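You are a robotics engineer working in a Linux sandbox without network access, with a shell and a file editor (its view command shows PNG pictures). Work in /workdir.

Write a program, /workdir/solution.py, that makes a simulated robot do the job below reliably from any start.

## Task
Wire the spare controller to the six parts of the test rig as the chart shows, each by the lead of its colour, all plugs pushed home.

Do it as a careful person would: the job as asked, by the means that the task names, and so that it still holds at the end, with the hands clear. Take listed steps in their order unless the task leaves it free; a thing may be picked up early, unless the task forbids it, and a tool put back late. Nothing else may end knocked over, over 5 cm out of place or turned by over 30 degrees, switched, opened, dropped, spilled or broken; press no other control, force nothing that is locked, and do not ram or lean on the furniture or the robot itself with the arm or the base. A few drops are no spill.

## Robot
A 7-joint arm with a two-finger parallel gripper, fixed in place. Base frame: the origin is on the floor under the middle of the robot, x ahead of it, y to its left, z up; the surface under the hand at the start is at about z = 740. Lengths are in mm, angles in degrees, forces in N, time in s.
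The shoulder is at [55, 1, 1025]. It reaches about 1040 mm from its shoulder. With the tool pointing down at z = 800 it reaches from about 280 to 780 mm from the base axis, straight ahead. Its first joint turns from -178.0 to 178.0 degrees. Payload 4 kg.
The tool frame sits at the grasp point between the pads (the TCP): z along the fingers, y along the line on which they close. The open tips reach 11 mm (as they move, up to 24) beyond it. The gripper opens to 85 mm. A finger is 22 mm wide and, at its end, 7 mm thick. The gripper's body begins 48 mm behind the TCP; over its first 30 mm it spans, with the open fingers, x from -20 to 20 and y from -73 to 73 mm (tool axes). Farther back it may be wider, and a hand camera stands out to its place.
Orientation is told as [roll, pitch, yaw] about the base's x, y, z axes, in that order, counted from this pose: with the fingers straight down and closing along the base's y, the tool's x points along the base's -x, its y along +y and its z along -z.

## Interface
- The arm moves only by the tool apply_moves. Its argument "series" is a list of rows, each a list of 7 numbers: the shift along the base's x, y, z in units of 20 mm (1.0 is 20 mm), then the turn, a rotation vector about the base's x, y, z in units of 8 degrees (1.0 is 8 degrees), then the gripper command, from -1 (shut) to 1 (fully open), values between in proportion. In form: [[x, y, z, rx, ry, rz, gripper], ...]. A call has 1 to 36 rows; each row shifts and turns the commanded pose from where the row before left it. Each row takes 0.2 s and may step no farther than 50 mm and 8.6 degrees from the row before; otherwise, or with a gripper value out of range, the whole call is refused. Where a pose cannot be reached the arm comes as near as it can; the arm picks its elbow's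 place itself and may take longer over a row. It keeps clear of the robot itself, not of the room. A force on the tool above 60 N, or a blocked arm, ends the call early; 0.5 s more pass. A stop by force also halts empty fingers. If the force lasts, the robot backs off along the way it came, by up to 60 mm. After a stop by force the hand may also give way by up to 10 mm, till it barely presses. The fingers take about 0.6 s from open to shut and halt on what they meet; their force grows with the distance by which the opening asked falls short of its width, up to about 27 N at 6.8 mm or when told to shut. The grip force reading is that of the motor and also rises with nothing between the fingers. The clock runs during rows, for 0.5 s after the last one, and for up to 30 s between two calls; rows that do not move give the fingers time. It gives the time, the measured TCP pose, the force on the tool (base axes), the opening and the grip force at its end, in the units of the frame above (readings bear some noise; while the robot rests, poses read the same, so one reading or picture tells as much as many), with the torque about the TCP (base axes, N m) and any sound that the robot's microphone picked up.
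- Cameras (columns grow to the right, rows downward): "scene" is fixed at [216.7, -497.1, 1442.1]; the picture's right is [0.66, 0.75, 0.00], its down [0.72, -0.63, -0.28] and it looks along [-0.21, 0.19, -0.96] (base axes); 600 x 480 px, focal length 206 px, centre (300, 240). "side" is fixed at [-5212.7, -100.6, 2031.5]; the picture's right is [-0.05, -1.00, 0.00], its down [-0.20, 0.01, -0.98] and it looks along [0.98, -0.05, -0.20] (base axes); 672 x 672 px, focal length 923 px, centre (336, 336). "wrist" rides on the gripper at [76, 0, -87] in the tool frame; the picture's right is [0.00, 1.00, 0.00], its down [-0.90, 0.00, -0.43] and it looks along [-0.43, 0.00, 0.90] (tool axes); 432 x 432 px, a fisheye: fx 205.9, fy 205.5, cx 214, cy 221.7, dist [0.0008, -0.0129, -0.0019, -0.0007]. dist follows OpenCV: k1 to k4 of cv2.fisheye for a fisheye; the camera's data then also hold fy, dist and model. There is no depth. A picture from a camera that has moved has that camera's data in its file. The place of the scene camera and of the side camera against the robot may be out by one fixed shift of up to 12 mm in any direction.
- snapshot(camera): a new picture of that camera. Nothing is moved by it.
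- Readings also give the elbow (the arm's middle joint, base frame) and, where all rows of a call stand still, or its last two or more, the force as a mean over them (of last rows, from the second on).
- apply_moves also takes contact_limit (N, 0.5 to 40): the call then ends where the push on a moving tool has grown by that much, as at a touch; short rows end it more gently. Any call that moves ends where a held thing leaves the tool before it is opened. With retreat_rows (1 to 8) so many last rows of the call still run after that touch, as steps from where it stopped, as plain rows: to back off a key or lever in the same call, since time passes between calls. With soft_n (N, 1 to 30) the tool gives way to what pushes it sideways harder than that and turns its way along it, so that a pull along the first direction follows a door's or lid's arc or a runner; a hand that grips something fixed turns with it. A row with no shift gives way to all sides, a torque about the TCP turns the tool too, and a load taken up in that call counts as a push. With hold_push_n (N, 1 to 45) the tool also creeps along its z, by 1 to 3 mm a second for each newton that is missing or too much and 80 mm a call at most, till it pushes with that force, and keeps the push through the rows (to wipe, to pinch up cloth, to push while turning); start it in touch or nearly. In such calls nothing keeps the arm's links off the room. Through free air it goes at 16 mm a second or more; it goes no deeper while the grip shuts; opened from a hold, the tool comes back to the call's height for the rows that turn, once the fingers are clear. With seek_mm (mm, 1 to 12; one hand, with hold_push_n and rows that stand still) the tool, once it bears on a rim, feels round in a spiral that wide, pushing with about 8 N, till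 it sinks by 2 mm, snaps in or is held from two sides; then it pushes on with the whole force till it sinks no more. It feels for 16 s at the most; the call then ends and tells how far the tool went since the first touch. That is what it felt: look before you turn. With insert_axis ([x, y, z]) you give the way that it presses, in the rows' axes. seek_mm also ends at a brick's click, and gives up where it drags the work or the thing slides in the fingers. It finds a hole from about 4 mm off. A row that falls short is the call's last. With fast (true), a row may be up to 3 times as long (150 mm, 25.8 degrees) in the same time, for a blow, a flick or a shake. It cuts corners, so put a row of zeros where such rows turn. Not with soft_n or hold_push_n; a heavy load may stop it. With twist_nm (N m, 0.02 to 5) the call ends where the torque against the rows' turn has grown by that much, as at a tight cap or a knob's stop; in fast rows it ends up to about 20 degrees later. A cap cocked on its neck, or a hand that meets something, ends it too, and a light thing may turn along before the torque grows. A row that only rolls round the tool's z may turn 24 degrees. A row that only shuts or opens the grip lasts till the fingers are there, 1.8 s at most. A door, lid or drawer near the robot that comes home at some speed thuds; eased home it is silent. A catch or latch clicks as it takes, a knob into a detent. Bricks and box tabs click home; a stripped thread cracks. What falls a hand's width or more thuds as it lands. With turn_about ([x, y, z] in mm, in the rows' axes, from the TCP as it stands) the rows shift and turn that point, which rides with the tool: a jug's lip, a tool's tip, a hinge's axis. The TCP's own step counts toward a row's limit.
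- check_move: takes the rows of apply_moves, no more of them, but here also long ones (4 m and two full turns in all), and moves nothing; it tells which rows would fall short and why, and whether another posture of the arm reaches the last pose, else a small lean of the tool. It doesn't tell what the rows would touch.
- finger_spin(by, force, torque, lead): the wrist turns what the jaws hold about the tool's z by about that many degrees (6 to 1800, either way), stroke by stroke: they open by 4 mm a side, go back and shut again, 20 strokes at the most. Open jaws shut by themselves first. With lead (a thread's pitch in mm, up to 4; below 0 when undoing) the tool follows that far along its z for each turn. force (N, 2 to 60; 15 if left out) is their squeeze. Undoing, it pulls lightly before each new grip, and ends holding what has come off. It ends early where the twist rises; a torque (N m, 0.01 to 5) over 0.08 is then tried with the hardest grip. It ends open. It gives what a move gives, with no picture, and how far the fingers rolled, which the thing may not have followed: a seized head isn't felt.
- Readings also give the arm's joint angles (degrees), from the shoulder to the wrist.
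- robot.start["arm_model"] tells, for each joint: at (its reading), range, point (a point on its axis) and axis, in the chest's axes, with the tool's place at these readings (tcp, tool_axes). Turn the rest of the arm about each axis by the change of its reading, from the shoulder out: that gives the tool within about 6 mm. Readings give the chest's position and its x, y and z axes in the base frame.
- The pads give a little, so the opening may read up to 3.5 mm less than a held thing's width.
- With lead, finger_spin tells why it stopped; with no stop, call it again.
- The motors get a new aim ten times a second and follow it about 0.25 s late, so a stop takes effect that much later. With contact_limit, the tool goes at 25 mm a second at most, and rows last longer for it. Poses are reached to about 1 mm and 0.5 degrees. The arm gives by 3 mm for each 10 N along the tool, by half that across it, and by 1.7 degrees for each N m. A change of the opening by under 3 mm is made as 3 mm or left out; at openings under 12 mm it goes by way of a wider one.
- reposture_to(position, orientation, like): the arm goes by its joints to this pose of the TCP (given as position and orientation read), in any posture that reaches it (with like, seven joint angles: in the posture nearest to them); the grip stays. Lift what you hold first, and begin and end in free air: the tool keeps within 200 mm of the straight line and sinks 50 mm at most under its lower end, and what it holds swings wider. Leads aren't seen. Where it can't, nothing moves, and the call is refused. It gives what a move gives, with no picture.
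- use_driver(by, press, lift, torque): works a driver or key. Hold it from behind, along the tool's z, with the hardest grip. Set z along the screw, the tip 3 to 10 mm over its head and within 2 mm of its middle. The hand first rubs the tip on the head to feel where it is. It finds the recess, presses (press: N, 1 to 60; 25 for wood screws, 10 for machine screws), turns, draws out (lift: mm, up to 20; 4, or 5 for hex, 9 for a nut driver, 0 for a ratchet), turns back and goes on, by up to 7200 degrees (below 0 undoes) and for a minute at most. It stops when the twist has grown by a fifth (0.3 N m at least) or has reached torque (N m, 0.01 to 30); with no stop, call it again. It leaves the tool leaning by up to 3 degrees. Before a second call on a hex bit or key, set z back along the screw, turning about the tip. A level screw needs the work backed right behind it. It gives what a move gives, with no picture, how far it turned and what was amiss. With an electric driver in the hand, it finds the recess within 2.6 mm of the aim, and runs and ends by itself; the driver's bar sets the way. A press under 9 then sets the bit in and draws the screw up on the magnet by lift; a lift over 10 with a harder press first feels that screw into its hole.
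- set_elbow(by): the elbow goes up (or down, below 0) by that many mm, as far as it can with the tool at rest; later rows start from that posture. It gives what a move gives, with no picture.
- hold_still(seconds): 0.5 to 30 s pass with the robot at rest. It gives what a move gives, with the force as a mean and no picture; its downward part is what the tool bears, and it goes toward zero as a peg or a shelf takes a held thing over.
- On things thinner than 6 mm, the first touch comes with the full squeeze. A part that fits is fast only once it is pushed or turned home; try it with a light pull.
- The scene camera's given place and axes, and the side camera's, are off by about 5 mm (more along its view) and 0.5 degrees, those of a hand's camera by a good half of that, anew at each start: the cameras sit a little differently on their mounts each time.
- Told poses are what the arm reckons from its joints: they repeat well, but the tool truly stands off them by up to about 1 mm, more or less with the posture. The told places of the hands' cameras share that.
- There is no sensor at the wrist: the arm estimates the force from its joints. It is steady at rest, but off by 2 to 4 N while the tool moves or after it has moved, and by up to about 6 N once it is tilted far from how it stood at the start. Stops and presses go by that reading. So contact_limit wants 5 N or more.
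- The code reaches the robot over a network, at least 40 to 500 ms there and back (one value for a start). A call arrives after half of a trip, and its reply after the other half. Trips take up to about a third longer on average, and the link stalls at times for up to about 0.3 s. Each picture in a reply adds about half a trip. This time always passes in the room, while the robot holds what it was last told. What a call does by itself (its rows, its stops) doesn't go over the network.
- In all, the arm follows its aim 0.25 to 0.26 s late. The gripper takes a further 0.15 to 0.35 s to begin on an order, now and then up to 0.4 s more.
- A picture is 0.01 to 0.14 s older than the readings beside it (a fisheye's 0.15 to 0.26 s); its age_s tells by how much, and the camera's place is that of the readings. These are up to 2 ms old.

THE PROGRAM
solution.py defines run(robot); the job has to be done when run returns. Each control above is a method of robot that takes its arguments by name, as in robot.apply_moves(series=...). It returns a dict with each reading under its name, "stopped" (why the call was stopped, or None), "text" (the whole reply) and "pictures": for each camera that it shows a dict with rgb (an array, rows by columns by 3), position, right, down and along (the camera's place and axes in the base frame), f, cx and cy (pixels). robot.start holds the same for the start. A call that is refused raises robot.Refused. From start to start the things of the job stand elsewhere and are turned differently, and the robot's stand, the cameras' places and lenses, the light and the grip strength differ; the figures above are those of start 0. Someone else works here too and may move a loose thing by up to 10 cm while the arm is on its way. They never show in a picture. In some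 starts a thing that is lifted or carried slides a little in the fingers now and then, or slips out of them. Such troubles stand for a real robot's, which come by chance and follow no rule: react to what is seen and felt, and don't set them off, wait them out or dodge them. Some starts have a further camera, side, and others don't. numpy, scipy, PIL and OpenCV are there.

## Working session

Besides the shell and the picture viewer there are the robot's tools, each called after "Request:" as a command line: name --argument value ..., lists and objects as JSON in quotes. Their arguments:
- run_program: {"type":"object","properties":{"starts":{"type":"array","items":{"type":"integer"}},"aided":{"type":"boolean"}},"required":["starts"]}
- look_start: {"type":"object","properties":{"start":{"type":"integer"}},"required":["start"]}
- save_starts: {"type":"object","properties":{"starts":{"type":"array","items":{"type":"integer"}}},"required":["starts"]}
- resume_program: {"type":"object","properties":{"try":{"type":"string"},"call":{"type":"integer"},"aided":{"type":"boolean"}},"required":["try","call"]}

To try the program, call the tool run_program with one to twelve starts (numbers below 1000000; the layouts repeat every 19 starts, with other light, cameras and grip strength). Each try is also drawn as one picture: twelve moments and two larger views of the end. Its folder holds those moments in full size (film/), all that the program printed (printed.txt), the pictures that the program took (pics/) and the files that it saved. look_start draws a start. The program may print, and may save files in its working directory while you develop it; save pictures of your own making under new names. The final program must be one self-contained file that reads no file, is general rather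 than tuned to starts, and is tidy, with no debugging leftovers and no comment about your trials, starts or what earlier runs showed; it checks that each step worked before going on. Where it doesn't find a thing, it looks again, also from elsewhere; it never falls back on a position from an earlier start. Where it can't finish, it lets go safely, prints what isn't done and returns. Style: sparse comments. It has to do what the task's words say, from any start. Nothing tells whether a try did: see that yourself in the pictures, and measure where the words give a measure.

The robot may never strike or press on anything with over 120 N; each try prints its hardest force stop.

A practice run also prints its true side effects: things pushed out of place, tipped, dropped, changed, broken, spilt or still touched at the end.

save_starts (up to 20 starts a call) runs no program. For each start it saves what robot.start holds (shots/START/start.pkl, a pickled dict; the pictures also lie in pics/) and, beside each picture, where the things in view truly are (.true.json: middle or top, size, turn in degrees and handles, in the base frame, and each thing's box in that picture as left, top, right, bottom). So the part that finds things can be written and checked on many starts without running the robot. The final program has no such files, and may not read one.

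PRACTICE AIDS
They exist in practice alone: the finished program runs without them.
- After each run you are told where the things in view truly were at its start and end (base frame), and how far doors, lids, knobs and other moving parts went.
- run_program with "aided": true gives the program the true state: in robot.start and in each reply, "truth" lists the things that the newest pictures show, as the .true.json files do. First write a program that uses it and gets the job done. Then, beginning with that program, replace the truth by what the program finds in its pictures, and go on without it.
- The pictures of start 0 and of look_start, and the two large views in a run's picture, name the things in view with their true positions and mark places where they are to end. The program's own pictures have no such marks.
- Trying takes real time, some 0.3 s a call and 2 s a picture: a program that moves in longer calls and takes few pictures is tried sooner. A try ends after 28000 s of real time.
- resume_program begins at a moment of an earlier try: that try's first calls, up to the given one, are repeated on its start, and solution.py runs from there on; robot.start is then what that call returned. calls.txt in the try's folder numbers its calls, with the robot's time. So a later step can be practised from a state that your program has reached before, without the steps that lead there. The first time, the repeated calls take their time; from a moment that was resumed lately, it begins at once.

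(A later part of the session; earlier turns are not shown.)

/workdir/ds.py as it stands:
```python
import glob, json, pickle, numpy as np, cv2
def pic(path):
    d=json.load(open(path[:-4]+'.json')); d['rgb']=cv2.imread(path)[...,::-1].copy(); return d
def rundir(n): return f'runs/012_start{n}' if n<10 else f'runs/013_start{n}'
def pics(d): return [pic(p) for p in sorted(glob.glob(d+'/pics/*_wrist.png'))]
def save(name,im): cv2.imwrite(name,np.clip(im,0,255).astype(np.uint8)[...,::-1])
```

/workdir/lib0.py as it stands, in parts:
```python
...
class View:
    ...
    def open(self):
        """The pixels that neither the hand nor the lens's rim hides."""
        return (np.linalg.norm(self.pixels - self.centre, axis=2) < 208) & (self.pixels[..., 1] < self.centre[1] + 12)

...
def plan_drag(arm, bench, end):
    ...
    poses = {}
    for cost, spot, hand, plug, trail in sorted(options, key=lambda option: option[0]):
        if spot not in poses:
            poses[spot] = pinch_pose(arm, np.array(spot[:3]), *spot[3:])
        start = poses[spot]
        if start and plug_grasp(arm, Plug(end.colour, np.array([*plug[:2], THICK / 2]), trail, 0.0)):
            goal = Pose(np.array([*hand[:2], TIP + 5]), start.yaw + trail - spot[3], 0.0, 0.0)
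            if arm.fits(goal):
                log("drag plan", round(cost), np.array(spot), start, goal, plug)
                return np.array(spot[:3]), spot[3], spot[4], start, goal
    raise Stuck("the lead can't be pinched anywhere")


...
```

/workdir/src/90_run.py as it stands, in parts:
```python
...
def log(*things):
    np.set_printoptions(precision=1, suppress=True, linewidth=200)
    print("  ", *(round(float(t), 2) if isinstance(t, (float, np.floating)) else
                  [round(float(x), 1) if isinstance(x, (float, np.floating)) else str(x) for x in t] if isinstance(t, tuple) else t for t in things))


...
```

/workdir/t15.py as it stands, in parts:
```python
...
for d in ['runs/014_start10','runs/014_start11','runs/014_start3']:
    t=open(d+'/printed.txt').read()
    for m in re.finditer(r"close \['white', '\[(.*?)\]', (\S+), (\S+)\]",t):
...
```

```bash
cd /workdir; cat > sm.py <<'E'
"""sm.py rundir [from] [to]: one line per step"""
import sys,re,os
d=sys.argv[1]
p=d+'/log.txt' if os.path.exists(d+'/log.txt') else d+'/printed.txt'
t=open(p).read()
steps=re.split(r'\nT ',t)
print(steps[0].strip()[:200])
lo=float(sys.argv[2]) if len(sys.argv)>2 else 0; hi=float(sys.argv[3]) if len(sys.argv)>3 else 1e9
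chk=[]
k=-1
for s in steps[1:]:
    L=[l.strip() for l in s.strip().split('\n')]
    tm=float(L[0].split()[0])
    if ' check ' not in L[0]: k+=1
    if not lo<=tm<=hi: continue
    if ' check ' in L[0] and 'TROUBLE' not in s:
        m=re.search(r'press (\S+) \[.*?\] (\[.*\])',s); chk.append(L[0].split(' check ')[1].replace(' ','')[:5]+':'+m[1]+(m[2] if m[2]!='[]' else '')); continue
    if chk: print('  checks',' '.join(chk)); chk=[]
    out=[]
    for l in L:
        l=re.sub(r"[',]",'',l); l=re.sub(r'\s+',' ',l); l=re.sub(r'(-?\d+)\.(?=[ \]])',r'\1',l)
        if l.startswith('nose') or l.startswith('no ') or l.startswith('drag at') or l.startswith('['): continue
        if l.startswith('pinch'): l=' '.join(l.split()[:2])
        if l.startswith('close'): l='close '+re.sub(r'close \[\w+ ','',l)
        if l.startswith('push'): l=re.sub(r' \[[-\d. ]+\] ',' ',l)
        if l.startswith('detour'): l='detour'
        if l.startswith('drag plan'):
            m=re.match(r'drag plan (\S+) \[ ?(.*?)\] \[\[.*?\] (\S+) \S+ (\S+)\] \[\[ ?(.*?)\] (\S+)',l)
            if m: l=f'drag {m[1]} at({m[2]}) roll{m[4]} to({m[5]}) yaw {m[3]}>{m[6]}'
        l=l.replace(' hidden []','')
        out.append(l)
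    print(f'#{k}',' | '.join(out))
if chk: print('  checks',' '.join(chk))
E
python3 sm.py runs/015_start20 0 1700 | cut -c1-420
```

```text
rig [636.2 245.  740. ] 0.03 mount [-0.33  2.55 -1.89 -0.09  0.15  0.04] 22 4 shoulder [-576. -244.  285.]
#0 60.2 green port 5 [green [-79.9 217.1 6 ] 98.1 0.0] True | close [-93.7 222 7.9] 99.5 3.6] 0.01 | way False 312 | way True 56 | pinch 12.0 | hole port 5 0.0 None | push 0 0 -12.99 [] | push 0 3 -13.17 [] | push 0 -3 -12.96 [] | push 2.7 1.5 -12.71 [] | push -2.7 1.5 -12.77 [] | push 2.7 -1.5 -12.44 [] | push -2.7 -1.5 -12.47 [] | push 0 6 -9.57 [] | push 0 -6 -1.11 [] | carry failed the plug would not go in None 1
#1 177.7 green port 5 [green [-76 217 6] 74.8 0.0] True | close [-88.8 226 13.1] 86.2 16.2] 0.01 | way False 56 | pinch 12.8 | hole port 5 0.0 None | push 0 0 -15.59 [] | push 0 3 -15.45 [] | push 0 -3 -15.21 [] | push 2.7 1.5 -15.51 [] | push -2.7 1.5 -15.41 [] | push 2.7 -1.5 -15.46 [] | push -2.7 -1.5 -1.93 [snap]
#2 267.3 green pit sensor [green [ -93 -419.7 6 ] -114.9 0.0] True | close [ -98.2 -432.4 5.6] -114.8 1.4] 1.0 | TROUBLE the plug is not to be seen there None [snap]
#3 298.8 green pit sensor [green [ -92.7 -419.1 6 ] -114.7 0.0] False | drag 34 at(-92.7 -419.1 6 -114.7 12 ) roll-0.0 to(-111.2 -219.9 29.3) yaw -114.7>-86.5 | TROUBLE the plug is not to be seen there None [snap]
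#4 328.7 green pit sensor [green [ -92.7 -420.1 6 ] -113.9 0.0] True | close [ -98.6 -433.1 4.8] -114.7 0.5] 0.02 | way False 40 | pinch 12.0 | hole pit sensor 0.0 None | push 0 0 -15.86 [] | push 0 3 -15.42 [] | push 0 -3 -15.41 [] | push 2.7 1.5 -15.5 [] | push -2.7 1.5 -1.93 [snap]
#5 407.0 blue fan [blue [-116.9 422.1 6 ] 96.4 0.0] True | close [-128.9 425.4 4 ] 96.3 1.1] 0.0 | way False 0 | pinch 12.0 | hole fan 0.0 None | push 0 0 -11.71 [] | push 0 3 -11.63 [] | push 0 -3 -11.55 [] | push 2.7 1.5 -11.49 [] | push -2.7 1.5 -10.6 [] | push 2.7 -1.5 -11.37 [] | push -2.7 -1.5 -10.63 [] | push 0 6 -11.41 [] | push 0 -6 -11.41 [] | carry failed the plug would not go in None 12.0 [[-37.5 279.3 59
#6 523.2 blue port 1 [blue [ -56.3 -123.4 6 ] -80.7 0.0] True | close [ -57.1 -133.7 6.4] -81.6 0.5] 0.0 | way False 32 | pinch 12.4 | detour | hole port 1 0.0 None | push 0 0 -9.26 [] | push 0 3 -8.82 [] | push 0 -3 -8.84 [] | push 2.7 1.5 -8.67 [] | push -2.7 1.5 -8.84 [] | push 2.7 -1.5 -8.97 [] | push -2.7 -1.5 -8.76 [] | push 0 6 -8.22 [] | push 0 -6 -7.49 [] | carry failed the plug would not go in None 12.0 [[-
#7 634.4 blue port 1 [blue [ -53.9 -123.7 6 ] -66.6 0.0] True | close [ -53.7 -133.4 6.2] -64.8 -5.1] 0.0 | way False 0 | landed [ 0.3 0.6 10.8] [-2.4 0.2 0.1] | TROUBLE the fingers came down on something stopped in row 4: the force on the tool changed by as much as was asked; the commanded pose now lies on the rows line as far along as the tool got []
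#8 663.8 blue fan [blue [-118.8 395.6 6 ] 83.5 0.0] True | close [-129.7 399.4 4.5] 84.0 2.0] 0.0 | way False 0 | pinch 12.0 | hole fan 0.0 None | push 0 0 -11.51 [] | push 0 3 -11.47 [] | push 0 -3 -11.37 [] | push 2.7 1.5 -11.34 [] | push -2.7 1.5 -2.64 [snap]
#9 735.0 blue port 1 [blue [ -59.6 -126.2 6 ] -53.8 0.0] False | drag 34 at(-59.6 -126.2 6 -53.8 12 ) roll8.0 to(-110.2 4.3 29.3) yaw -53.8>-66.7 | pinch 12.0
#10 763.3 blue port 1 [blue [-105.4 -14.1 6 ] -10.9 0.0] True | close [-104 -15.5 6.2] -11.4 -1.5] 0.01 | way False 0 | pinch 12.8 | hole port 1 0.0 None | push 0 0 -9.79 [] | push 0 3 -8.13 [] | push 0 -3 -7.11 [] | push 2.7 1.5 -6.64 [] | push -2.7 1.5 -1.67 [] | push 2.7 -1.5 -1.47 [] | push -2.7 -1.5 -1.62 [] | push 0 6 -1.57 [] | push 0 -6 -1.43 [] | carry failed the plug would not go in None 12.0 [[-23.4 111.8 
#11 886.8 blue port 1 [blue [-97.1 -17.7 6 ] -13.8 0.0] True | close [-95.6 -18.6 5.6] -13.5 0.1] 0.01 | way False 32 | pinch 12.8 | hole port 1 0.0 None | push 0 0 -8.4 [] | push 0 3 -5.78 [] | push 0 -3 -1.99 [] | push 2.7 1.5 -1.9 [] | push -2.7 1.5 -2.02 [] | push 2.7 -1.5 -1.84 [] | push -2.7 -1.5 -2.05 [] | push 0 6 -2.29 [] | push 0 -6 -1.89 [] | carry failed the plug would not go in None 12.0 [[-23.5 111.3 59
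#12 1020.8 blue port 1 [blue [-88.1 -21.2 6 ] -16.7 0.0] True | close [-86.3 -23.2 5.6] -16.6 -0.5] 0.01 | way False 144 | way True 128 | TROUBLE there is no room for the fingers None []
#13 1047.5 blue port 1 [blue [-88.1 -20.6 6 ] -16.5 0.0] False | drag 22 at(-88.1 -20.6 6 -16.5 12 ) roll-0.0 to(-116.7 32.1 29.3) yaw -16.5>-41.6 | pinch 12.8
#14 1075.9 blue port 1 [blue [-107.9 33.8 6 ] 1.6 0.0] True | close [-107.4 35.2 5.2] 1.4 -1.3] 0.01 | way False 0 | pinch 12.8 | hole port 1 0.0 None | push 0 0 -10.06 [] | push 0 3 -7.32 [] | push 0 -3 -5.41 [] | push 2.7 1.5 -1.26 [] | push -2.7 1.5 -0.94 [] | push 2.7 -1.5 -1.01 [] | push -2.7 -1.5 -1.09 [] | push 0 6 -1.01 [] | push 0 -6 -1.02 [] | carry failed the plug would not go in None 12.0 [[-23.6 109.5 61
#15 1204.0 blue port 1 [blue [-103.8 36.1 6 ] 3.7 0.0] True | close [-103.3 37.6 5 ] 4.5 -1.7] 0.01 | way False 0 | pinch 13.2 | hole port 1 0.0 None | push 0 0 -6.59 [] | push 0 3 -1.15 [] | push 0 -3 -1.13 [] | push 2.7 1.5 -1.33 [] | push -2.7 1.5 -1.27 [] | push 2.7 -1.5 -1.28 [] | push -2.7 -1.5 -1.3 [] | push 0 6 -1.18 [] | push 0 -6 -1.16 [] | carry failed the plug would not go in None 12.0 [[-23.8 110.5 60.8]
#16 1340.1 blue port 1 [blue [-104.9 38.8 6 ] 6.6 0.0] True | close [-104.2 39.6 4.6] 5.6 -1.0] 0.01 | way False 0 | pinch 12.8 | hole port 1 0.0 None | push 0 0 -8.46 [] | push 0 3 -7.08 [] | push 0 -3 -5.63 [] | push 2.7 1.5 -2.53 [] | push -2.7 1.5 -2.14 [] | push 2.7 -1.5 -2.52 [] | push -2.7 -1.5 -2.58 [] | push 0 6 -2.17 [] | push 0 -6 -2.06 [] | carry failed the plug would not go in None 12.0 [[-23.6 111.4 61.
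#17 1466.8 blue port 1 [blue [-103.4 39.5 6 ] 6.9 0.0] True | close [-103.6 41.3 5.1] 6.2 -0.2] 0.01 | way False 0 | pinch 13.2 | hole port 1 0.0 None | push 0 0 -7.31 [] | push 0 3 -5.4 [] | push 0 -3 -2.73 [] | push 2.7 1.5 -3.02 [] | push -2.7 1.5 -2.97 [] | push 2.7 -1.5 -3.16 [] | push -2.7 -1.5 -2.72 [] | push 0 6 -3.12 [] | push 0 -6 -3.07 [] | carry failed the plug would not go in None 12.0 [[-22.6 112.1 63.7
#18 1601.1 blue port 1 [blue [-103.7 39.7 6 ] 6.5 0.0] True | close [-103.1 41.2 5 ] 6.8 -0.3] 0.01 | way False 0 | pinch 12.8 | hole port 1 0.0 None | push 0 0 -11.01 [] | push 0 3 -10.64 [] | push 0 -3 -10.41 [] | push 2.7 1.5 -10.24 [] | push -2.7 1.5 -10.16 [] | push 2.7 -1.5 -9.9 [] | push -2.7 -1.5 -5.94 [] | push 0 6 -4.1 [] | push 0 -6 -2.5 [] | carry failed the plug would not go in None 12.0 [[-37.1 106.4 57
```

```bash
cd /workdir; for s in 19 21 22; do echo == $s; python3 sm.py runs/015_start$s | cut -c1-330; done
```

```text
== 19
rig [ 289.9 -478.6  740. ] -90.1 mount [ 0.65  1.59  3.83 -0.15 -0.15 -0.22] 36 4 shoulder [-478. -231.  285.]
#0 54.5 green pit sensor [green [ -64 -348.9 6 ] -91.7 0.0] True hidden [green] | close [ -62.4 -349.5 6.5] -90.7 0.5] 0.07 | way False 0 | pinch 11.9 | hole pit sensor 0.0 [-0 0.5 -0.1] | push 0 0 -0.13 [snap]
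#1 97.2 green port 5 None False hidden [green] | drag 221 at(-79.8 10.4 2 43.4 4 ) roll-0.0 to(-205.7 -193.9 29.3) yaw 43.4>53.6 | pinch 2.4
#2 125.1 green port 5 [green [-69.4 -9.9 6 ] 42.5 0.0] True | close [-69.9 -9.6 7.1] 41.4 -2.0] 0.01 | way False 696 | way True 120 | TROUBLE there is no room for the fingers None [snap]
#3 150.5 green port 5 [green [-69.8 -9.6 6 ] 42.5 0.0] False | drag 161 at(-140.4 -75.6 2 48.2 4 ) roll-0.0 to(-238.2 -55.2 29.3) yaw 48.2>11.5 | pinch 2.4
#4 179.8 green port 5 [green [-145.6 -33.8 6 ] 9.6 0.0] True | close [-146 -33.8 7.6] 9.1 -0.3] 0.0 | way False 16 | pinch 11.9 | hole port 5 0.0 [-0 0.4 0.2] | push 0 0 0.21 [snap]
#5 223.3 blue port 1 [blue [ -56.4 -162.1 6 ] -70.9 0.0] True | close [ -55.4 -162.3 6.3] -71.7 1.7] 0.0 | way False 0 | pinch 12.2 | detour | hole port 1 0.0 [-0 0.3 -0 ] | push 0 0 -0.12 [snap]
#6 263.4 blue fan [blue [-96.6 314.3 6 ] 87.0 0.0] True | close [-96.9 313.5 6.6] 87.5 1.5] 0.0 | way False 2744 | way True 1432 | TROUBLE there is no room for the fingers None [snap]
#7 290.2 blue fan [blue [-96.5 313.8 6 ] 87.0 0.0] False | drag 55 at(-97.5 232.9 2 90.5 4 ) roll-0.0 to(-237.5 231.7 29.3) yaw 90.5>20.6 | pinch 2.4
#8 315.7 blue fan [blue [-184.7 326.4 6 ] 68.9 0.0] True | close [-185.4 325.2 6.7] 68.7 1.4] 0.0 | way False 0 | pinch 11.9 | hole fan 0.0 [-0 0.1 -0.2] | push 0 0 0.24 [snap]
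#9 353.3 orange port 3 [orange [-104.6 -240.6 6 ] -88.5 0.0] True | close [-103.8 -240.5 7 ] -88.9 0.7] 0.0 | way False 0 | pinch 11.9 | detour | hole port 3 0.0 [-0 0.5 -0.2] | push 0 0 0.24 [snap]
#10 399.7 orange igniter [orange [-128 327.3 6 ] 95.9 0.0] True | close [-128.4 326.3 6.5] 95.9 -0.7] 0.01 | way False 0 | pinch 13.3 | hole igniter 0.0 [-0 0.4 -0.2] | push 0 0 -0.32 [snap]
#11 439.7 yellow port 4 [yellow [-232.3 122.3 6 ] 102.7 0.0] True | close [-232.7 121 6.7] 102.7 1.1] 0.0 | way False 40 | pinch 11.9 | hole port 4 0.0 [-0 0.6 -0.1] | push 0 0 0.52 [snap]
#12 482.9 yellow auger [yellow [-160.5 -468.5 6 ] -88.9 0.0] True | close [-159.5 -468.5 6.5] -88.8 0.7] 0.0 | way False 0 | pinch 11.9 | hole auger 0.0 [-0 0.4 0.1] | push 0 0 0.16 [snap]
#13 527.8 white port 6 [white [-189.6 161.4 6 ] 83.5 0.0] True | close [-189.6 161.7 6.1] 84.0 3.8] 0.08 | way False 0 | pinch 11.9 | detour | hole port 6 0.0 [-0 0.4 0.1] | push 0 0 1.27 [snap]
#14 574.6 white meat probe None False hidden [white] | drag 55 at(-262.5 -478 2 -69.9 4 ) roll-0.0 to(-178.2 -296.6 29.3) yaw -69.9>-112.2 | pinch 7.7 | TROUBLE the fingers shut to 7.7 mm None [snap]
#15 601.8 white meat probe None False hidden [white] | drag 80 at(-274.4 -412.6 2 -90.9 4 ) roll-0.0 to(-181.9 -258.2 29.3) yaw -90.9>-117.6 | pinch 3.1
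#16 635.3 white meat probe [white [-220.2 -359.7 6 ] -66.0 0.0] True | close [-219.9 -359 7.6] -64.5 3.6] 0.03 | way False 0 | pinch 12.2 | hole meat probe 0.0 [-0 0.4 0.2] | push 0 0 0.94 [snap]
#17 678.4 red port 2 [red [-282.5 -121.2 6 ] -95.7 0.0] True | close [-281.8 -121 7.6] -95.2 0.8] 0.01 | way False 0 | pinch 11.9 | hole port 2 0.0 [-0 0.3 -0.2] | push 0 0 -0.55 [snap]
#18 726.5 red battery [red [-216.3 474.5 6 ] 76.9 0.0] True | close [-216.5 474.4 6 ] 76.3 1.0] 0.0 | way False 0 | pinch 11.9 | hole battery 0.0 [-0 0.5 -0.8] | push 0 0 -0.3 [snap]
  checks fan:0.3 ignit:0.5 port1:0.4 port2:0.4 port3:0.5 port4:0.4 port5:0.6 port6:0.3 pitse:0.4 auger:0.4 meatp:0.4
== 21
rig [579.3 192.1 740. ] 0.53 mount [-0.63 -1.29  6.12 -0.02  0.01 -0.1 ] 26 4 shoulder [-521. -187.  285.]
#0 50.5 white meat probe [white [-159.5 -436.2 6 ] -99.0 0.0] True | close [-159.5 -435.1 7.2] -99.6 2.6] 0.09 | way False 0 | pinch 12.1 | hole meat probe 0.0 [-0 0.2 -0.5] | push 0 0 -2.84 [snap]
#1 97.4 white port 6 [white [-32.3 100.8 6 ] 76.0 0.0] False | drag 69 at(-32.3 100.8 6 76 12 ) roll-26.0 to(-157.2 -28.8 29.3) yaw 76.0>48.4 | pinch 11.2
#2 129.1 white port 6 [white [-152.5 -25.2 6 ] 52.3 0.0] True | close [-152.7 -24.7 5.9] 51.4 3.5] 0.06 | way False 48 | pinch 12.1 | hole port 6 0.0 [-0 0.2 0.2] | push 0 0 -2.35 [snap]
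#3 178.2 orange port 3 [orange [ -78.1 -261.3 6 ] -94.2 0.0] True | close [ -77.2 -261 7.3] -94.8 1.3] 0.01 | way False 344 | way True 32 | pinch 12.1 | detour | hole port 3 0.0 [-0 -0.2 1 ] | push 0 0 1.25 [snap]
#4 231.1 orange igniter [orange [-88.7 151.9 6 ] 97.2 0.0] True | close [-87.1 152 6.5] 97.9 1.8] 0.0 | way False 0 | pinch 12.1 | hole igniter 0.0 [-0 -0.4 2.2] | push 0 0 0.93 [snap]
#5 273.0 green port 5 [green [-135 176.8 6 ] 95.2 0.0] True | close [-136.8 178.9 7.2] 96.5 2.0] 0.0 | way False 768 | way True 272 | TROUBLE there is no room for the fingers None [snap]
#6 304.9 green pit sensor [green [ -82.4 -367.8 6 ] -86.7 0.0] True | close [ -83.2 -366.5 7.7] -87.9 2.3] 1.0 | TROUBLE the plug is not to be seen there None [snap]
#7 327.9 green port 5 [green [-135.7 178 6 ] 95.7 0.0] False | drag 140 at(-129.1 97.6 2 92.9 4 ) roll-0.0 to(-150.1 -0.1 29.3) yaw 92.9>82.3 | pinch 3.1
#8 357.1 green port 5 [green [-137.2 108.1 6 ] 61.6 0.0] True | close [-136.4 107.3 7.4] 61.7 1.1] 0.0 | way False 472 | way True 168 | TROUBLE there is no room for the fingers None [snap]
#9 383.3 blue port 1 [blue [-113 -138.6 6 ] -86.2 0.0] True | close [-111.8 -139.3 7.1] -87.2 0.5] 0.01 | way False 344 | way True 56 | pinch 12.1 | detour | hole port 1 0.0 [-0 -0.3 1.6] | push 0 0 0.37 [snap]
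#10 431.9 blue fan [blue [-164.9 412.7 6 ] 101.8 0.0] True | close [-164.1 412.7 7.4] 101.8 0.0] 0.01 | way False 0 | pinch 13.3 | hole fan 0.0 [-0 -0.4 2.8] | push 0 0 2.78 [snap]
#11 477.5 green port 5 [green [-179.5 128.8 6 ] 93.9 0.0] True | close [-178.3 128.7 7.1] 94.2 1.7] 0.0 | way False 0 | pinch 12.1 | detour | hole port 5 0.0 [-0 -0.1 0.6] | push 0 0 -1.52 [snap]
#12 526.7 green pit sensor [green [ -98.8 -229.8 6 ] -95.7 0.0] True | close [ -97.7 -230.1 6.9] -96.1 1.2] 0.04 | way False 0 | pinch 12.1 | hole pit sensor 0.0 [-0 -0.1 0.1] | push 0 0 -2.05 [snap]
#13 575.0 red port 2 [red [-218.6 -186.7 6 ] -70.0 0.0] True | close [-217.5 -185.7 6.9] -70.4 1.3] 0.0 | way False 0 | pinch 12.1 | hole port 2 0.0 [-0 -0.1 1.2] | push 0 0 -1.04 [snap]
#14 618.9 red battery [red [-114.1 365.3 6 ] 84.0 0.0] True | close [-114.3 364.6 7.4] 84.4 1.0] 0.0 | way False 0 | pinch 12.1 | detour | hole battery 0.0 None | push 0 0 2.8 [snap]
#15 666.3 yellow port 4 [yellow [-237.2 134.2 6 ] 74.0 0.0] True | close [-235.7 134.7 6.7] 73.7 1.1] 0.0 | way False 24 | pinch 12.1 | hole port 4 0.0 [-0 0.2 0.5] | push 0 0 -1.84 [snap]
#16 708.9 yellow auger [yellow [-268.6 -443.9 6 ] -88.7 0.0] True | close [-268.5 -442.1 7.2] -88.6 1.2] 0.01 | way False 0 | pinch 12.1 | hole auger 0.0 [-0 -0 -0.3] | push 0 0 -3.25 [snap]
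  checks meatp:1.1 pitse:0.4
#16 767.7 check port 6 | pinch 0.0 | TROUBLE the fingers shut to 0.0 mm None []
#17 786.1 white port 6 None False hidden [white] | drag 53 at(-292.8 -304 2 -169.4 4 ) roll-8.0 to(-213.3 -77.6 29.3) yaw -169.4>-111.5 | pinch 2.8 | TROUBLE the arm stopped short stopped in row 19: the arm was blocked; the commanded pose is now the measured one []
#18 828.9 white port 6 None False hidden [white] | drag 62 at(-268.4 -204.1 2 -173.7 4 ) roll-8.0 to(-107.3 -85.6 29.3) yaw -173.7>-145.4 | pinch 2.8
#19 862.8 white port 6 None False hidden [white] | drag 117 at(-247.6 -198.6 2 171.3 4 ) roll-0.0 to(-134.8 -115.8 29.3) yaw -188.7>-150.2 | pinch 2.5
#20 898.7 white port 6 None False hidden [white] | drag 170 at(-90.7 -314.6 2 134.7 4 ) roll-0.0 to(-91.1 -394.6 29.3) yaw -225.3>-235.7 | pinch 1.9
#21 940.8 white port 6 None False hidden [white] | drag 118 at(-291.8 -253.7 2 -165.5 4 ) roll-8.0 to(-200.4 -98.6 29.3) yaw -165.5>-124.1 | pinch 2.5
#22 973.8 white port 6 None False hidden [white] | drag 176 at(-133.8 -286.9 2 141.8 4 ) roll-0.0 to(-117.1 -425.9 29.3) yaw -218.2>-238.1 | pinch 2.5
#23 1016.8 white port 6 None False hidden [white] | drag 151 at(-155.8 -337.6 2 107 4 ) roll-0.0 to(-213.2 -355.2 29.3) yaw -73.0>-86.6 | pinch 3.1
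#24 1044.1 white port 6 [white [ -75.8 -369.7 6 ] 14.9 0.0] True | close [ -77 -369.1 7 ] 15.8 5.0] 0.07 | way False 0 | pinch 13.6 | hole port 6 0.0 [-0 0 0.3] | push 0 0 -11.57 [] | push 0 3 -8.57 [] | push 0 -3 3.44 [] | push 2.7 1.5 3.32 [] | push -2.7 1.5 3.15 [] | push 2.7 -1.5 3.66 [] | push -2.7 -1.5 3.18 [] | push 0 6 3
#25 1179.9 white port 6 [white [ -56.1 -376.3 6 ] -31.8 0.0] True | close [ -57.4 -375.9 10.2] -35.1 15.3] 0.13 | way False 0 | pinch 12.1 | hole port 6 0.0 [-0 0 0.5] | push 0 0 -1.57 [snap]
  checks port5:0.8 port4:0.6 port3:1.4 port2:0.8 port1:0.7 ignit:0.5 fan:0.5 batte:0.1 pitse:1.2 auger:0.7
#25 1329.2 check meat probe | pinch 0.0 | TROUBLE the fingers shut to 0.0 mm None []
#26 1351.5 white meat probe None False hidden [white] | drag 51 at(-285.4 -175 2 -151.5 4 ) roll-8.0 to(-188.9 -276.4 29.3) yaw -151.5>-214.6 | pinch 2.5
#27 1389.5 white meat probe [white [-181.6 -306.7 6 ] 177.4 0.0] True | close [-183.7 -306.4 -0.4] 177.2 -51.7] 1.0 | TROUBLE the plug is not to be seen there None []
#28 1427.0 white meat probe [white [-152.2 -264.4 6 ] -33.6 0.0] True | close [-151.9 -263.3 7.9] -35.1 3.0] 0.09 | way False 0 | pinch 13.3 | hole meat probe 0.0 [-0 0 -0.6] | push 0 0 -3.08 [snap]
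  checks auger:0.5 pitse:1.0 port6:0.4 port5:0.7 port4:0.5 port3:0.9 port2:0.6 port1:1.3 ignit:0.4 fan:0.6 batte:0.4
== 22
rig [ 388.2 -479.6  740. ] -90.24 mount [ 5.59  0.64 -0.57 -0.19 -0.14  0.01] 34 4 shoulder [-478. -330.  285.]
#0 43.5 orange port 3 [orange [ -58.1 -249.2 6 ] -90.1 0.0] True | close [ -57.4 -249.4 7 ] -90.9 0.9] 0.01 | way False 0 | pinch 12.3 | hole port 3 0.0 [-0 0.7 0.2] | push 0 0 3.33 [snap]
#1 88.2 orange igniter [orange [-68.1 305.3 6 ] 81.7 0.0] True | close [-68.9 305.2 6.8] 82.0 1.6] 0.0 | way False 0 | pinch 12.1 | hole igniter 0.0 [-0 1 0] | push 0 0 -0.41 [snap]
#2 138.6 green pit sensor [green [-134.6 -339.6 6 ] -97.6 0.0] True | close [-133.6 -339.9 6.9] -98.3 1.3] 0.06 | way False 0 | pinch 12.1 | hole pit sensor 0.0 [-0 0.6 0.3] | push 0 0 -0.09 [snap]
#3 189.8 green port 5 [green [-38 204.4 6 ] 83.7 0.0] False | drag 43 at(-38 204.4 6 83.7 12 ) roll-20.0 to(-125.3 -19.2 29.3) yaw 83.7>69.2 | pinch 12.1
#4 218.4 green port 5 [green [-138 14 6] 125.7 0.0] True | close [-139.4 14.5 6.8] 125.6 0.2] 0.01 | way False 528 | way True 552 | TROUBLE there is no room for the fingers None [snap]
#5 253.6 green port 5 [green [-138.5 15 6 ] 125.4 0.0] False | drag 72 at(-120.4 -81.4 2 25.8 4 ) roll-0.0 to(-187.8 -180.7 29.3) yaw 25.8>45.2 | pinch 3.3
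#6 283.5 green port 5 [green [-128.1 61.1 6 ] 49.8 0.0] True | close [-128.5 61.3 7 ] 49.6 0.8] 0.0 | way False 1512 | way True 1096 | TROUBLE there is no room for the fingers None [snap]
#7 309.1 green port 5 [green [-127.6 61.7 6 ] 49.4 0.0] False | drag 164 at(-139.9 9.5 2 132.3 4 ) roll-0.0 to(-258.1 -98.3 29.3) yaw 132.3>54.0 | pinch 2.9
#8 344.7 green port 5 [green [-230.5 -44.5 6 ] 50.7 0.0] True | close [-231.5 -45.3 7.2] 50.1 -0.5] 0.07 | way False 344 | way True 176 | pinch 12.3 | hole port 5 0.0 [-0 0.7 -0.1] | push 0 0 5.4 [snap]
#9 394.7 white port 6 [white [-125.3 244.7 6 ] 81.5 0.0] True | close [-126.1 244.1 7.1] 81.4 3.6] 0.04 | way False 0 | pinch 12.1 | hole port 6 0.0 [-0 0.6 0.1] | push 0 0 0.11 [snap]
#10 442.5 white meat probe [white [-189.7 -434.2 6 ] -103.1 0.0] True | close [-189 -433.9 7.5] -103.5 2.6] 0.02 | way False 0 | pinch 12.1 | hole meat probe 0.0 [-0 1.1 0.4] | push 0 0 1.91 [snap]
#11 493.6 blue port 1 [blue [-204.3 -198 6 ] -90.7 0.0] True | close [-204.1 -200.3 6.9] -91.1 1.4] 0.01 | way False 664 | way True 112 | TROUBLE there is no room for the fingers None [snap]
#12 530.2 blue fan [blue [-173.3 351.5 6 ] 89.6 0.0] True | close [-173.9 350.8 6.6] 89.9 1.4] 0.0 | way False 0 | pinch 12.1 | hole fan 6.0 [-0 1.2 -0.1] | push 0 0 -1.01 [snap]
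#13 578.4 blue port 1 [blue [-197 -185.2 6 ] -91.7 0.0] True | close [-196.9 -187.2 7.1] -92.0 0.6] 0.0 | way False 1016 | way True 240 | TROUBLE there is no room for the fingers None [snap]
#14 613.4 blue port 1 [blue [-197.1 -186.2 6 ] -92.1 0.0] False | drag 71 at(-196.2 -105.3 2 -94.8 4 ) roll-0.0 to(-187.9 -5.6 29.3) yaw -94.8>-94.8 | pinch 3.3
#15 650.4 blue port 1 [blue [-192 -89.9 6 ] -89.6 0.0] True | close [-191.6 -90.6 7.2] -89.3 1.6] 0.0 | way False 0 | pinch 12.1 | hole port 1 0.0 [-0 0.8 -0 ] | push 0 0 -0.25 [snap]
#16 697.3 red port 2 [red [-263.9 -354.6 6 ] -95.8 0.0] True | close [-263.4 -355.5 6.7] -95.5 0.9] 0.0 | way False 0 | pinch 12.3 | hole port 2 0.0 [-0 0.6 0 ] | push 0 0 3.15 [snap]
#17 745.6 red battery [red [-285.4 343.3 6 ] 57.6 0.0] True | close [-286.1 341.7 6.8] 56.8 0.9] 0.0 | way False 0 | pinch 12.1 | hole battery 18.0 [-0 1.2 -0.3] | push 0 0 -1.19 [snap]
#18 788.4 yellow port 4 [yellow [-257.4 317.8 6 ] 88.4 0.0] True | close [-258.2 316.4 6.9] 87.5 0.9] 0.0 | way False 0 | pinch 12.1 | hole port 4 0.0 [-0 0.7 0.2] | push 0 0 0.22 [snap]
#19 833.7 yellow auger [yellow [-274.9 -325.8 6 ] -62.3 0.0] False | drag 13 at(-274.9 -325.8 6 -62.3 12 ) roll-14.0 to(-221.8 -297.9 29.3) yaw -62.3>-106.3 | pinch 12.1
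#20 864.8 yellow auger [yellow [-225 -304.3 6 ] -69.8 0.0] True | close [-224.4 -304.6 6.8] -69.0 1.5] 0.0 | way False 0 | pinch 12.1 | hole auger 0.0 [-0 1 0.7] | push 0 0 1.85 [snap]
  checks pitse:0.8 port6:2.4 port5:1.3 port4:0.7 port3:1.3 port2:2.5 port1:0.5 ignit:3.8 port1:0.3 port2:3.7 port1:0.7 ignit:1.0 fan:0.4 batte:0.6 port3:3.6 port2:4.6 port1:0.6 ignit:0.6 fan:0.8 batte:0.4 port3:1.4 port4:1.6 port5:1.0 port6:1.4 pitse:1.0 auger:1.6 meatp:0.7
```

```bash
cd /workdir; for s in 23 24 25 26; do echo == $s; python3 sm.py runs/015_start$s 0 1500 | cut -c1-300 | grep -v "push 0 0 \S* \[snap\]$" | awk 'NR<26'; done; python3 sv.py runs/015_start21 "[0,1,2,3,4,5,9,11,13,15,17,18,19,20,21,22,23,24,25,26,27]" 1.8
```

```text
== 23
rig [580.9 188.9 740. ] -0.0 mount [-1.01 -1.65  4.1   0.1   0.23 -0.12] 34 4 shoulder [-521. -189.  285.]
#2 145.4 green pit sensor [green [-105.6 -419.4 6 ] -96.1 0.0] True | close [-105.7 -420.2 5.6] -96.3 1.0] 0.02 | way False 0 | pinch 12.0 | hole pit sensor 0.0 [-0 0.3 -0.3] | push 0 0 -7.92 [] | push 0 3 2.6 [] | push 0 -3 2.86 [] | push 2.7 1.5 2.83 [] | push -2.7 1.5 2.97 [] | push 2.7 -1.5 2.64
#4 322.1 green port 5 [green [-24.3 132.9 6 ] 83.1 0.0] False | drag 179 at(-94.3 -34.6 2 29.2 4 ) roll-0.0 to(-237.8 -275.1 29.3) yaw 29.2>52.0 | pinch 0.0 | TROUBLE the fingers shut to 0.0 mm None [snap]
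#5 345.4 green port 5 [green [-17.5 140.5 6 ] 71.7 0.0] False | drag 171 at(-189 -116.5 2 79 4 ) roll-0.0 to(-130.1 -127.9 29.3) yaw 79.0>89.7 | pinch 3.6
#6 378.2 green port 5 [green [-50.2 106 6 ] 75.1 0.0] False | drag 31 at(-50.2 106 6 75.1 12 ) roll-20.0 to(-149 6.9 29.3) yaw 75.1>49.2 | pinch 12.0
#10 538.2 red port 2 [red [-243.2 -183.1 6 ] -86.0 0.0] True | close [-243.3 -183 6.8] -85.8 0.0] 0.0 | way False 840 | way True 208 | TROUBLE there is no room for the fingers None [snap]
#12 615.8 red port 2 [red [-232.4 -88.2 6 ] -95.8 0.0] True | close [-232.4 -88.7 5.8] -96.3 0.8] 0.0 | way False 224 | way True 80 | TROUBLE there is no room for the fingers None [snap]
#13 647.9 red port 2 [red [-232.3 -88.3 6 ] -96.1 0.0] False | drag 69 at(-232.3 -88.3 6 -96.1 12 ) roll-0.0 to(-123.4 -0.4 29.3) yaw -96.1>-134.7 | pinch 12.4
#14 689.9 red port 2 [red [-118.5 -14.4 6 ] -108.8 0.0] True | close [-119.5 -13.4 11.4] -105.2 -14.3] 0.02 | way False 24 | pinch 12.0 | hole port 2 0.0 [-0 0.2 -0.2] | push 0 0 -11.39 [] | push 0 3 -2.33 [snap]
#16 784.5 white meat probe [white [-286.9 -365.2 6 ] -57.6 0.0] False | drag 17 at(-286.9 -365.2 6 -57.6 12 ) roll-0.0 to(-219.4 -322.3 29.3) yaw -57.6>-112.2 | pinch 12.0
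  checks pitse:0.4 port6:0.6 port5:0.6 port4:0.6 port3:0.7 port2:0.8 port1:0.6 ignit:0.2 fan:0.4 batte:0.3 meatp:0.3
== 24
rig [528.6 240.3 740. ] -0.2 mount [ 3.56 -0.26  2.75 -0.28 -0.18 -0.34] 38 4 shoulder [-468. -242.  285.]
#0 57.1 green port 5 [green [-36.3 324.5 6 ] 90.8 0.0] False | drag 60 at(-36.3 324.5 6 90.8 12 ) roll-26.0 to(-175.6 181 29.3) yaw 90.8>48.6 | pinch 0.0 | TROUBLE the fingers shut to 0.0 mm None []
#1 86.7 green port 5 [green [-34.8 323.7 6 ] 89.2 0.0] False | drag 202 at(-34.8 323.7 6 89.2 12 ) roll-26.0 to(-178.1 184.3 29.3) yaw 89.2>46.9 | pinch 0.0 | TROUBLE the fingers shut to 0.0 mm None []
#2 118.7 green port 5 [green [-32.7 324.7 6 ] 88.6 0.0] False | drag 332 at(-32.7 324.7 6 88.6 12 ) roll-26.0 to(-177.4 186.8 29.3) yaw 88.6>46.3 | pinch 0.0 | TROUBLE the fingers shut to 0.0 mm None []
#4 206.5 blue port 1 [blue [ -33.7 -108 6 ] -86.5 0.0] False | drag 57 at(-33.7 -108 6 -86.5 12 ) roll-26.0 to(-188 125.6 29.3) yaw 93.5>122.9 | pinch 0.0 | TROUBLE the fingers shut to 0.0 mm None [snap]
#5 246.1 blue port 1 [blue [ -29.6 -106.9 6 ] -85.7 0.0] False | drag 136 at(-67.3 53.4 2 -57.9 4 ) roll-0.0 to(-161.3 359.3 29.3) yaw -57.9>-70.6 | pinch 3.4
#7 341.4 green port 5 [green [-29.6 324.7 6 ] 87.2 0.0] False | drag 442 at(-29.6 324.7 6 87.2 12 ) roll-26.0 to(-109.5 328.6 29.3) yaw 87.2>32.6 | pinch 0.0 | TROUBLE the fingers shut to 0.0 mm None [snap]
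#8 370.7 green port 5 [green [-22.7 324.3 6 ] 81.4 0.0] False | TROUBLE the lead cant be pinched anywhere None [snap]
#9 390.1 green port 5 [green [-23.5 324.7 6 ] 83.8 0.0] False | TROUBLE the lead cant be pinched anywhere None [snap]
#12 516.4 green port 5 [green [-24 325.1 6 ] 84.6 0.0] False | TROUBLE the lead cant be pinched anywhere None [snap]
#13 533.4 green port 5 [green [-23.8 324.6 6 ] 84.4 0.0] False | TROUBLE the lead cant be pinched anywhere None [snap]
#14 550.5 white port 6 [white [-153.4 119.6 6 ] 85.3 0.0] True | close [-152.8 120.6 5.2] 84.5 2.7] 0.1 | way False 1032 | way True 80 | TROUBLE there is no room for the fingers None [snap]
#16 632.9 white port 6 [white [-164.9 128.3 6 ] 90.8 0.0] True | close [-166 128 5.4] 92.2 2.7] 0.1 | way False 1432 | way True 288 | TROUBLE there is no room for the fingers None [snap]
#17 659.8 white port 6 [white [-165.5 129.3 6 ] 93.0 0.0] False | drag 55 at(-161.6 72.7 2 99.5 4 ) roll-0.0 to(-145.1 -26 29.3) yaw 99.5>99.5 | pinch 3.0
#18 696.7 white port 6 [white [-152.3 23.1 6 ] 102.2 0.0] True | close [-153 22.3 6.2] 101.2 3.4] 0.18 | TROUBLE the plug is not to be seen there None [snap]
#19 733.4 white port 6 [white [-152.7 23.1 6 ] 101.6 0.0] False | drag 41 at(-146.5 -17.4 2 100.2 4 ) roll-0.0 to(-151.5 -77.2 29.3) yaw 100.2>91.6 | pinch 2.7
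#20 770.2 white port 6 [white [-152.3 -34.8 6 ] 90.8 0.0] True | close [-152.5 -34.9 5.8] 89.6 3.7] 0.13 | way False 8 | pinch 12.2 | hole port 6 0.0 [-0 0.4 0.2] | push 0 0 -4.55 []
#21 830.9 yellow port 4 [yellow [-238.5 181.8 6 ] 101.0 0.0] True | close [-238.8 182.1 6.5] 100.0 2.0] 0.02 | way False 584 | way True 216 | TROUBLE there is no room for the fingers None [snap]
#22 862.7 yellow auger [yellow [-139.1 -351.7 6 ] -63.5 0.0] True | close [-138.2 -351.9 7.1] -64.0 -0.3] 0.02 | way False 1280 | way True 1176 | TROUBLE there is no room for the fingers None [snap]
#23 891.8 yellow port 4 [yellow [-238.2 182.3 6 ] 100.5 0.0] False | drag 43 at(-229 143 2 100.6 4 ) roll-0.0 to(-218 84 29.3) yaw 100.6>100.6 | pinch 3.0
#26 1032.0 green port 5 [green [-23.6 325.2 6 ] 83.7 0.0] False | TROUBLE the lead cant be pinched anywhere None [snap]
#27 1049.1 green port 5 [green [-23.3 324.6 6 ] 85.1 0.0] False | TROUBLE the lead cant be pinched anywhere None [snap]
#30 1172.7 green port 5 [green [-23.3 324.9 6 ] 83.0 0.0] False | TROUBLE the lead cant be pinched anywhere None [snap]
#31 1189.5 green port 5 [green [-23.4 324.9 6 ] 83.4 0.0] False | TROUBLE the lead cant be pinched anywhere None [snap]
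#32 1207.8 green port 5 [green [-23.9 325 6 ] 84.6 0.0] False | TROUBLE the lead cant be pinched anywhere None [snap]
== 25
rig [528.6 240.5 740. ] -0.26 mount [ 3.8  -1.39 -2.04 -0.35 -0.03  0.07] 38 4 shoulder [-467. -243.  285.]
#0 59.2 orange igniter [orange [-66.2 391.3 6 ] 90.9 0.0] True | close [-66.8 390.1 6.4] 91.7 0.5] 0.0 | way False 0 | pinch 12.0 | carry failed the arm stopped short stopped in row 16: the held thing left the tool; the commanded pose is now the measured one 0.0 [[-120.6 186.9 89.4] 0.0 15.1 0.0] | 
#2 134.6 orange port 3 [orange [ -43.4 -212.5 6 ] -108.2 0.0] False | drag 70 at(-43.4 -212.5 6 -108.2 12 ) roll-20.0 to(-115.6 -69.7 29.3) yaw 71.8>112.0 | pinch 11.7
#6 299.8 green port 5 [green [-138.4 201.4 6 ] 93.2 0.0] True | close [-139 201.5 6.8] 93.2 1.8] 0.0 | way False 632 | way True 80 | TROUBLE there is no room for the fingers None [snap]
#8 366.9 green port 5 [green [-136.4 236.7 6 ] 95.1 0.0] True | close [-137.1 235.8 7.2] 97.0 1.6] 0.01 | way False 904 | way True 168 | TROUBLE there is no room for the fingers None [snap]
#9 401.4 green port 5 [green [-136.6 235.5 6 ] 94.8 0.0] False | drag 63 at(-129.1 187.6 2 94.6 4 ) roll-0.0 to(-219.8 81 29.3) yaw 94.6>56.0 | pinch 3.3
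#10 428.5 green port 5 [green [-240.1 165.1 6 ] 107.7 0.0] True | close [-240.8 164.9 7.1] 107.3 1.6] 0.01 | way False 2352 | way True 1160 | TROUBLE there is no room for the fingers None [snap]
#11 452.8 green port 5 [green [-240.2 165.1 6 ] 107.1 0.0] False | drag 50 at(-226 126.9 2 113.3 4 ) roll-0.0 to(-202.3 71.8 29.3) yaw 113.3>113.3 | pinch 3.3
#12 484.3 green port 5 [green [-237.2 134.7 6 ] 135.4 0.0] True | close [-237.9 132.3 6.6] 136.1 1.5] 0.01 | way False 488 | way True 384 | TROUBLE there is no room for the fingers None [snap]
#13 514.5 green port 5 [green [-238.4 133.9 6 ] 137.1 0.0] False | drag 80 at(-176.4 84.9 2 164.2 4 ) roll-0.0 to(-147.2 32.5 29.3) yaw -15.8>-38.4 | pinch 2.7
  checks meatp:-0.1 pitse:0.6 port6:0.5 port5:0.6 port4:0.6 port3:0.5 port2:0.4 port1:0.4 ignit:0.4 fan:0.3 batte:0.5
== 26
rig [679.7 190.6 740. ] 0.03 mount [ 1.81 -1.14 -0.36  0.    0.49  0.11] 39 4 shoulder [-620. -190.  285.]
#0 51.1 orange port 3 [orange [ -52 -154.7 6 ] -92.3 0.0] False | drag 355 at(-52 -154.7 6 -92.3 12 ) roll-14.0 to(-117.1 -30.8 29.3) yaw 87.7>113.6 | pinch 12.4
#2 143.9 orange igniter [orange [-27.7 449.1 6 ] 101.0 0.0] False | drag 195 at(-134.4 100.5 2 86.2 4 ) roll-0.0 to(-103.3 -56.4 29.3) yaw 86.2>91.3 | pinch 3.2
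#5 285.3 green pit sensor [green [ -36.1 -326.3 6 ] -55.0 0.0] False | drag 24 at(-36.1 -326.3 6 -55 12 ) roll-26.0 to(-112.6 -262 29.3) yaw -235.0>-223.6 | pinch 11.5
#7 377.3 blue port 1 [blue [-161.1 -172.2 6 ] -79.1 0.0] True | close [-161.3 -172.2 6.7] -79.7 1.2] 0.0 | way False 616 | way True 472 | TROUBLE there is no room for the fingers None [snap]
#9 455.2 blue port 1 [blue [-160.9 -186.6 6 ] -80.9 0.0] True | close [-161.2 -187.2 6.3] -81.8 1.0] 0.0 | way False 1808 | way True 1368 | TROUBLE there is no room for the fingers None [snap]
#10 487.2 blue port 1 [blue [-161 -187.3 6 ] -81.1 0.0] False | drag 74 at(-168.6 -147.2 2 -77.7 4 ) roll-0.0 to(-150.3 -90 29.3) yaw -77.7>-94.7 | pinch 3.2
#13 625.2 white meat probe None False hidden [white] | drag 52 at(-161.2 -477.2 2 -102 4 ) roll-0.0 to(-119.7 -281.5 29.3) yaw -102.0>-102.0 | pinch 2.9
  checks fan:0.4
#18 927.9 check igniter | pinch 0.0 | TROUBLE the fingers shut to 0.0 mm None []
#19 947.7 orange igniter None False hidden [orange] | drag 41 at(-40.6 168 2 -6.6 4 ) roll-0.0 to(-159.3 150.4 29.3) yaw -6.6>5.7 | TROUBLE the cord is not to be seen there None []
#20 967.5 orange igniter None False hidden [orange] | drag 104 at(-162.1 44.1 2 116.4 4 ) roll-0.0 to(-150.3 -14.7 29.3) yaw 116.4>112.5 | pinch 3.6
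#21 1004.4 orange igniter None False hidden [orange] | drag 108 at(-73.4 173.5 2 1.4 4 ) roll-0.0 to(-228.9 211.2 29.3) yaw 1.4>-11.6 | pinch 3.6
#22 1030.6 orange igniter [orange [-80.7 346.1 6 ] 12.9 0.0] True | close [-80.8 346.7 7.7] 13.1 -10.1] 0.02 | way False 856 | way True None | TROUBLE there is no room for the fingers None [pop]
#23 1055.6 orange igniter [orange [-80.7 346.6 6 ] 14.0 0.0] False | drag 89 at(-159 267.1 2 90.4 4 ) roll-0.0 to(-121.9 132.1 29.3) yaw 90.4>99.9 | pinch 2.9
  checks port1:2.7 port2:2.2 port3:3.8 port2:1.8 port1:0.9 ignit:1.0 fan:2.4 batte:0.4 port4:2.6 port3:1.6 port2:1.6 port1:2.2 ignit:1.1 fan:0.5 batte:0.9 port5:1.3 port6:1.3 pitse:0.9 auger:3.3 meatp:1.7 pitse:0.5 port6:2.0 port5:1.3 port4:1.1 port3:1.9 port2:1.7 port1:2.8 port2:2.2 port3:3.7
```

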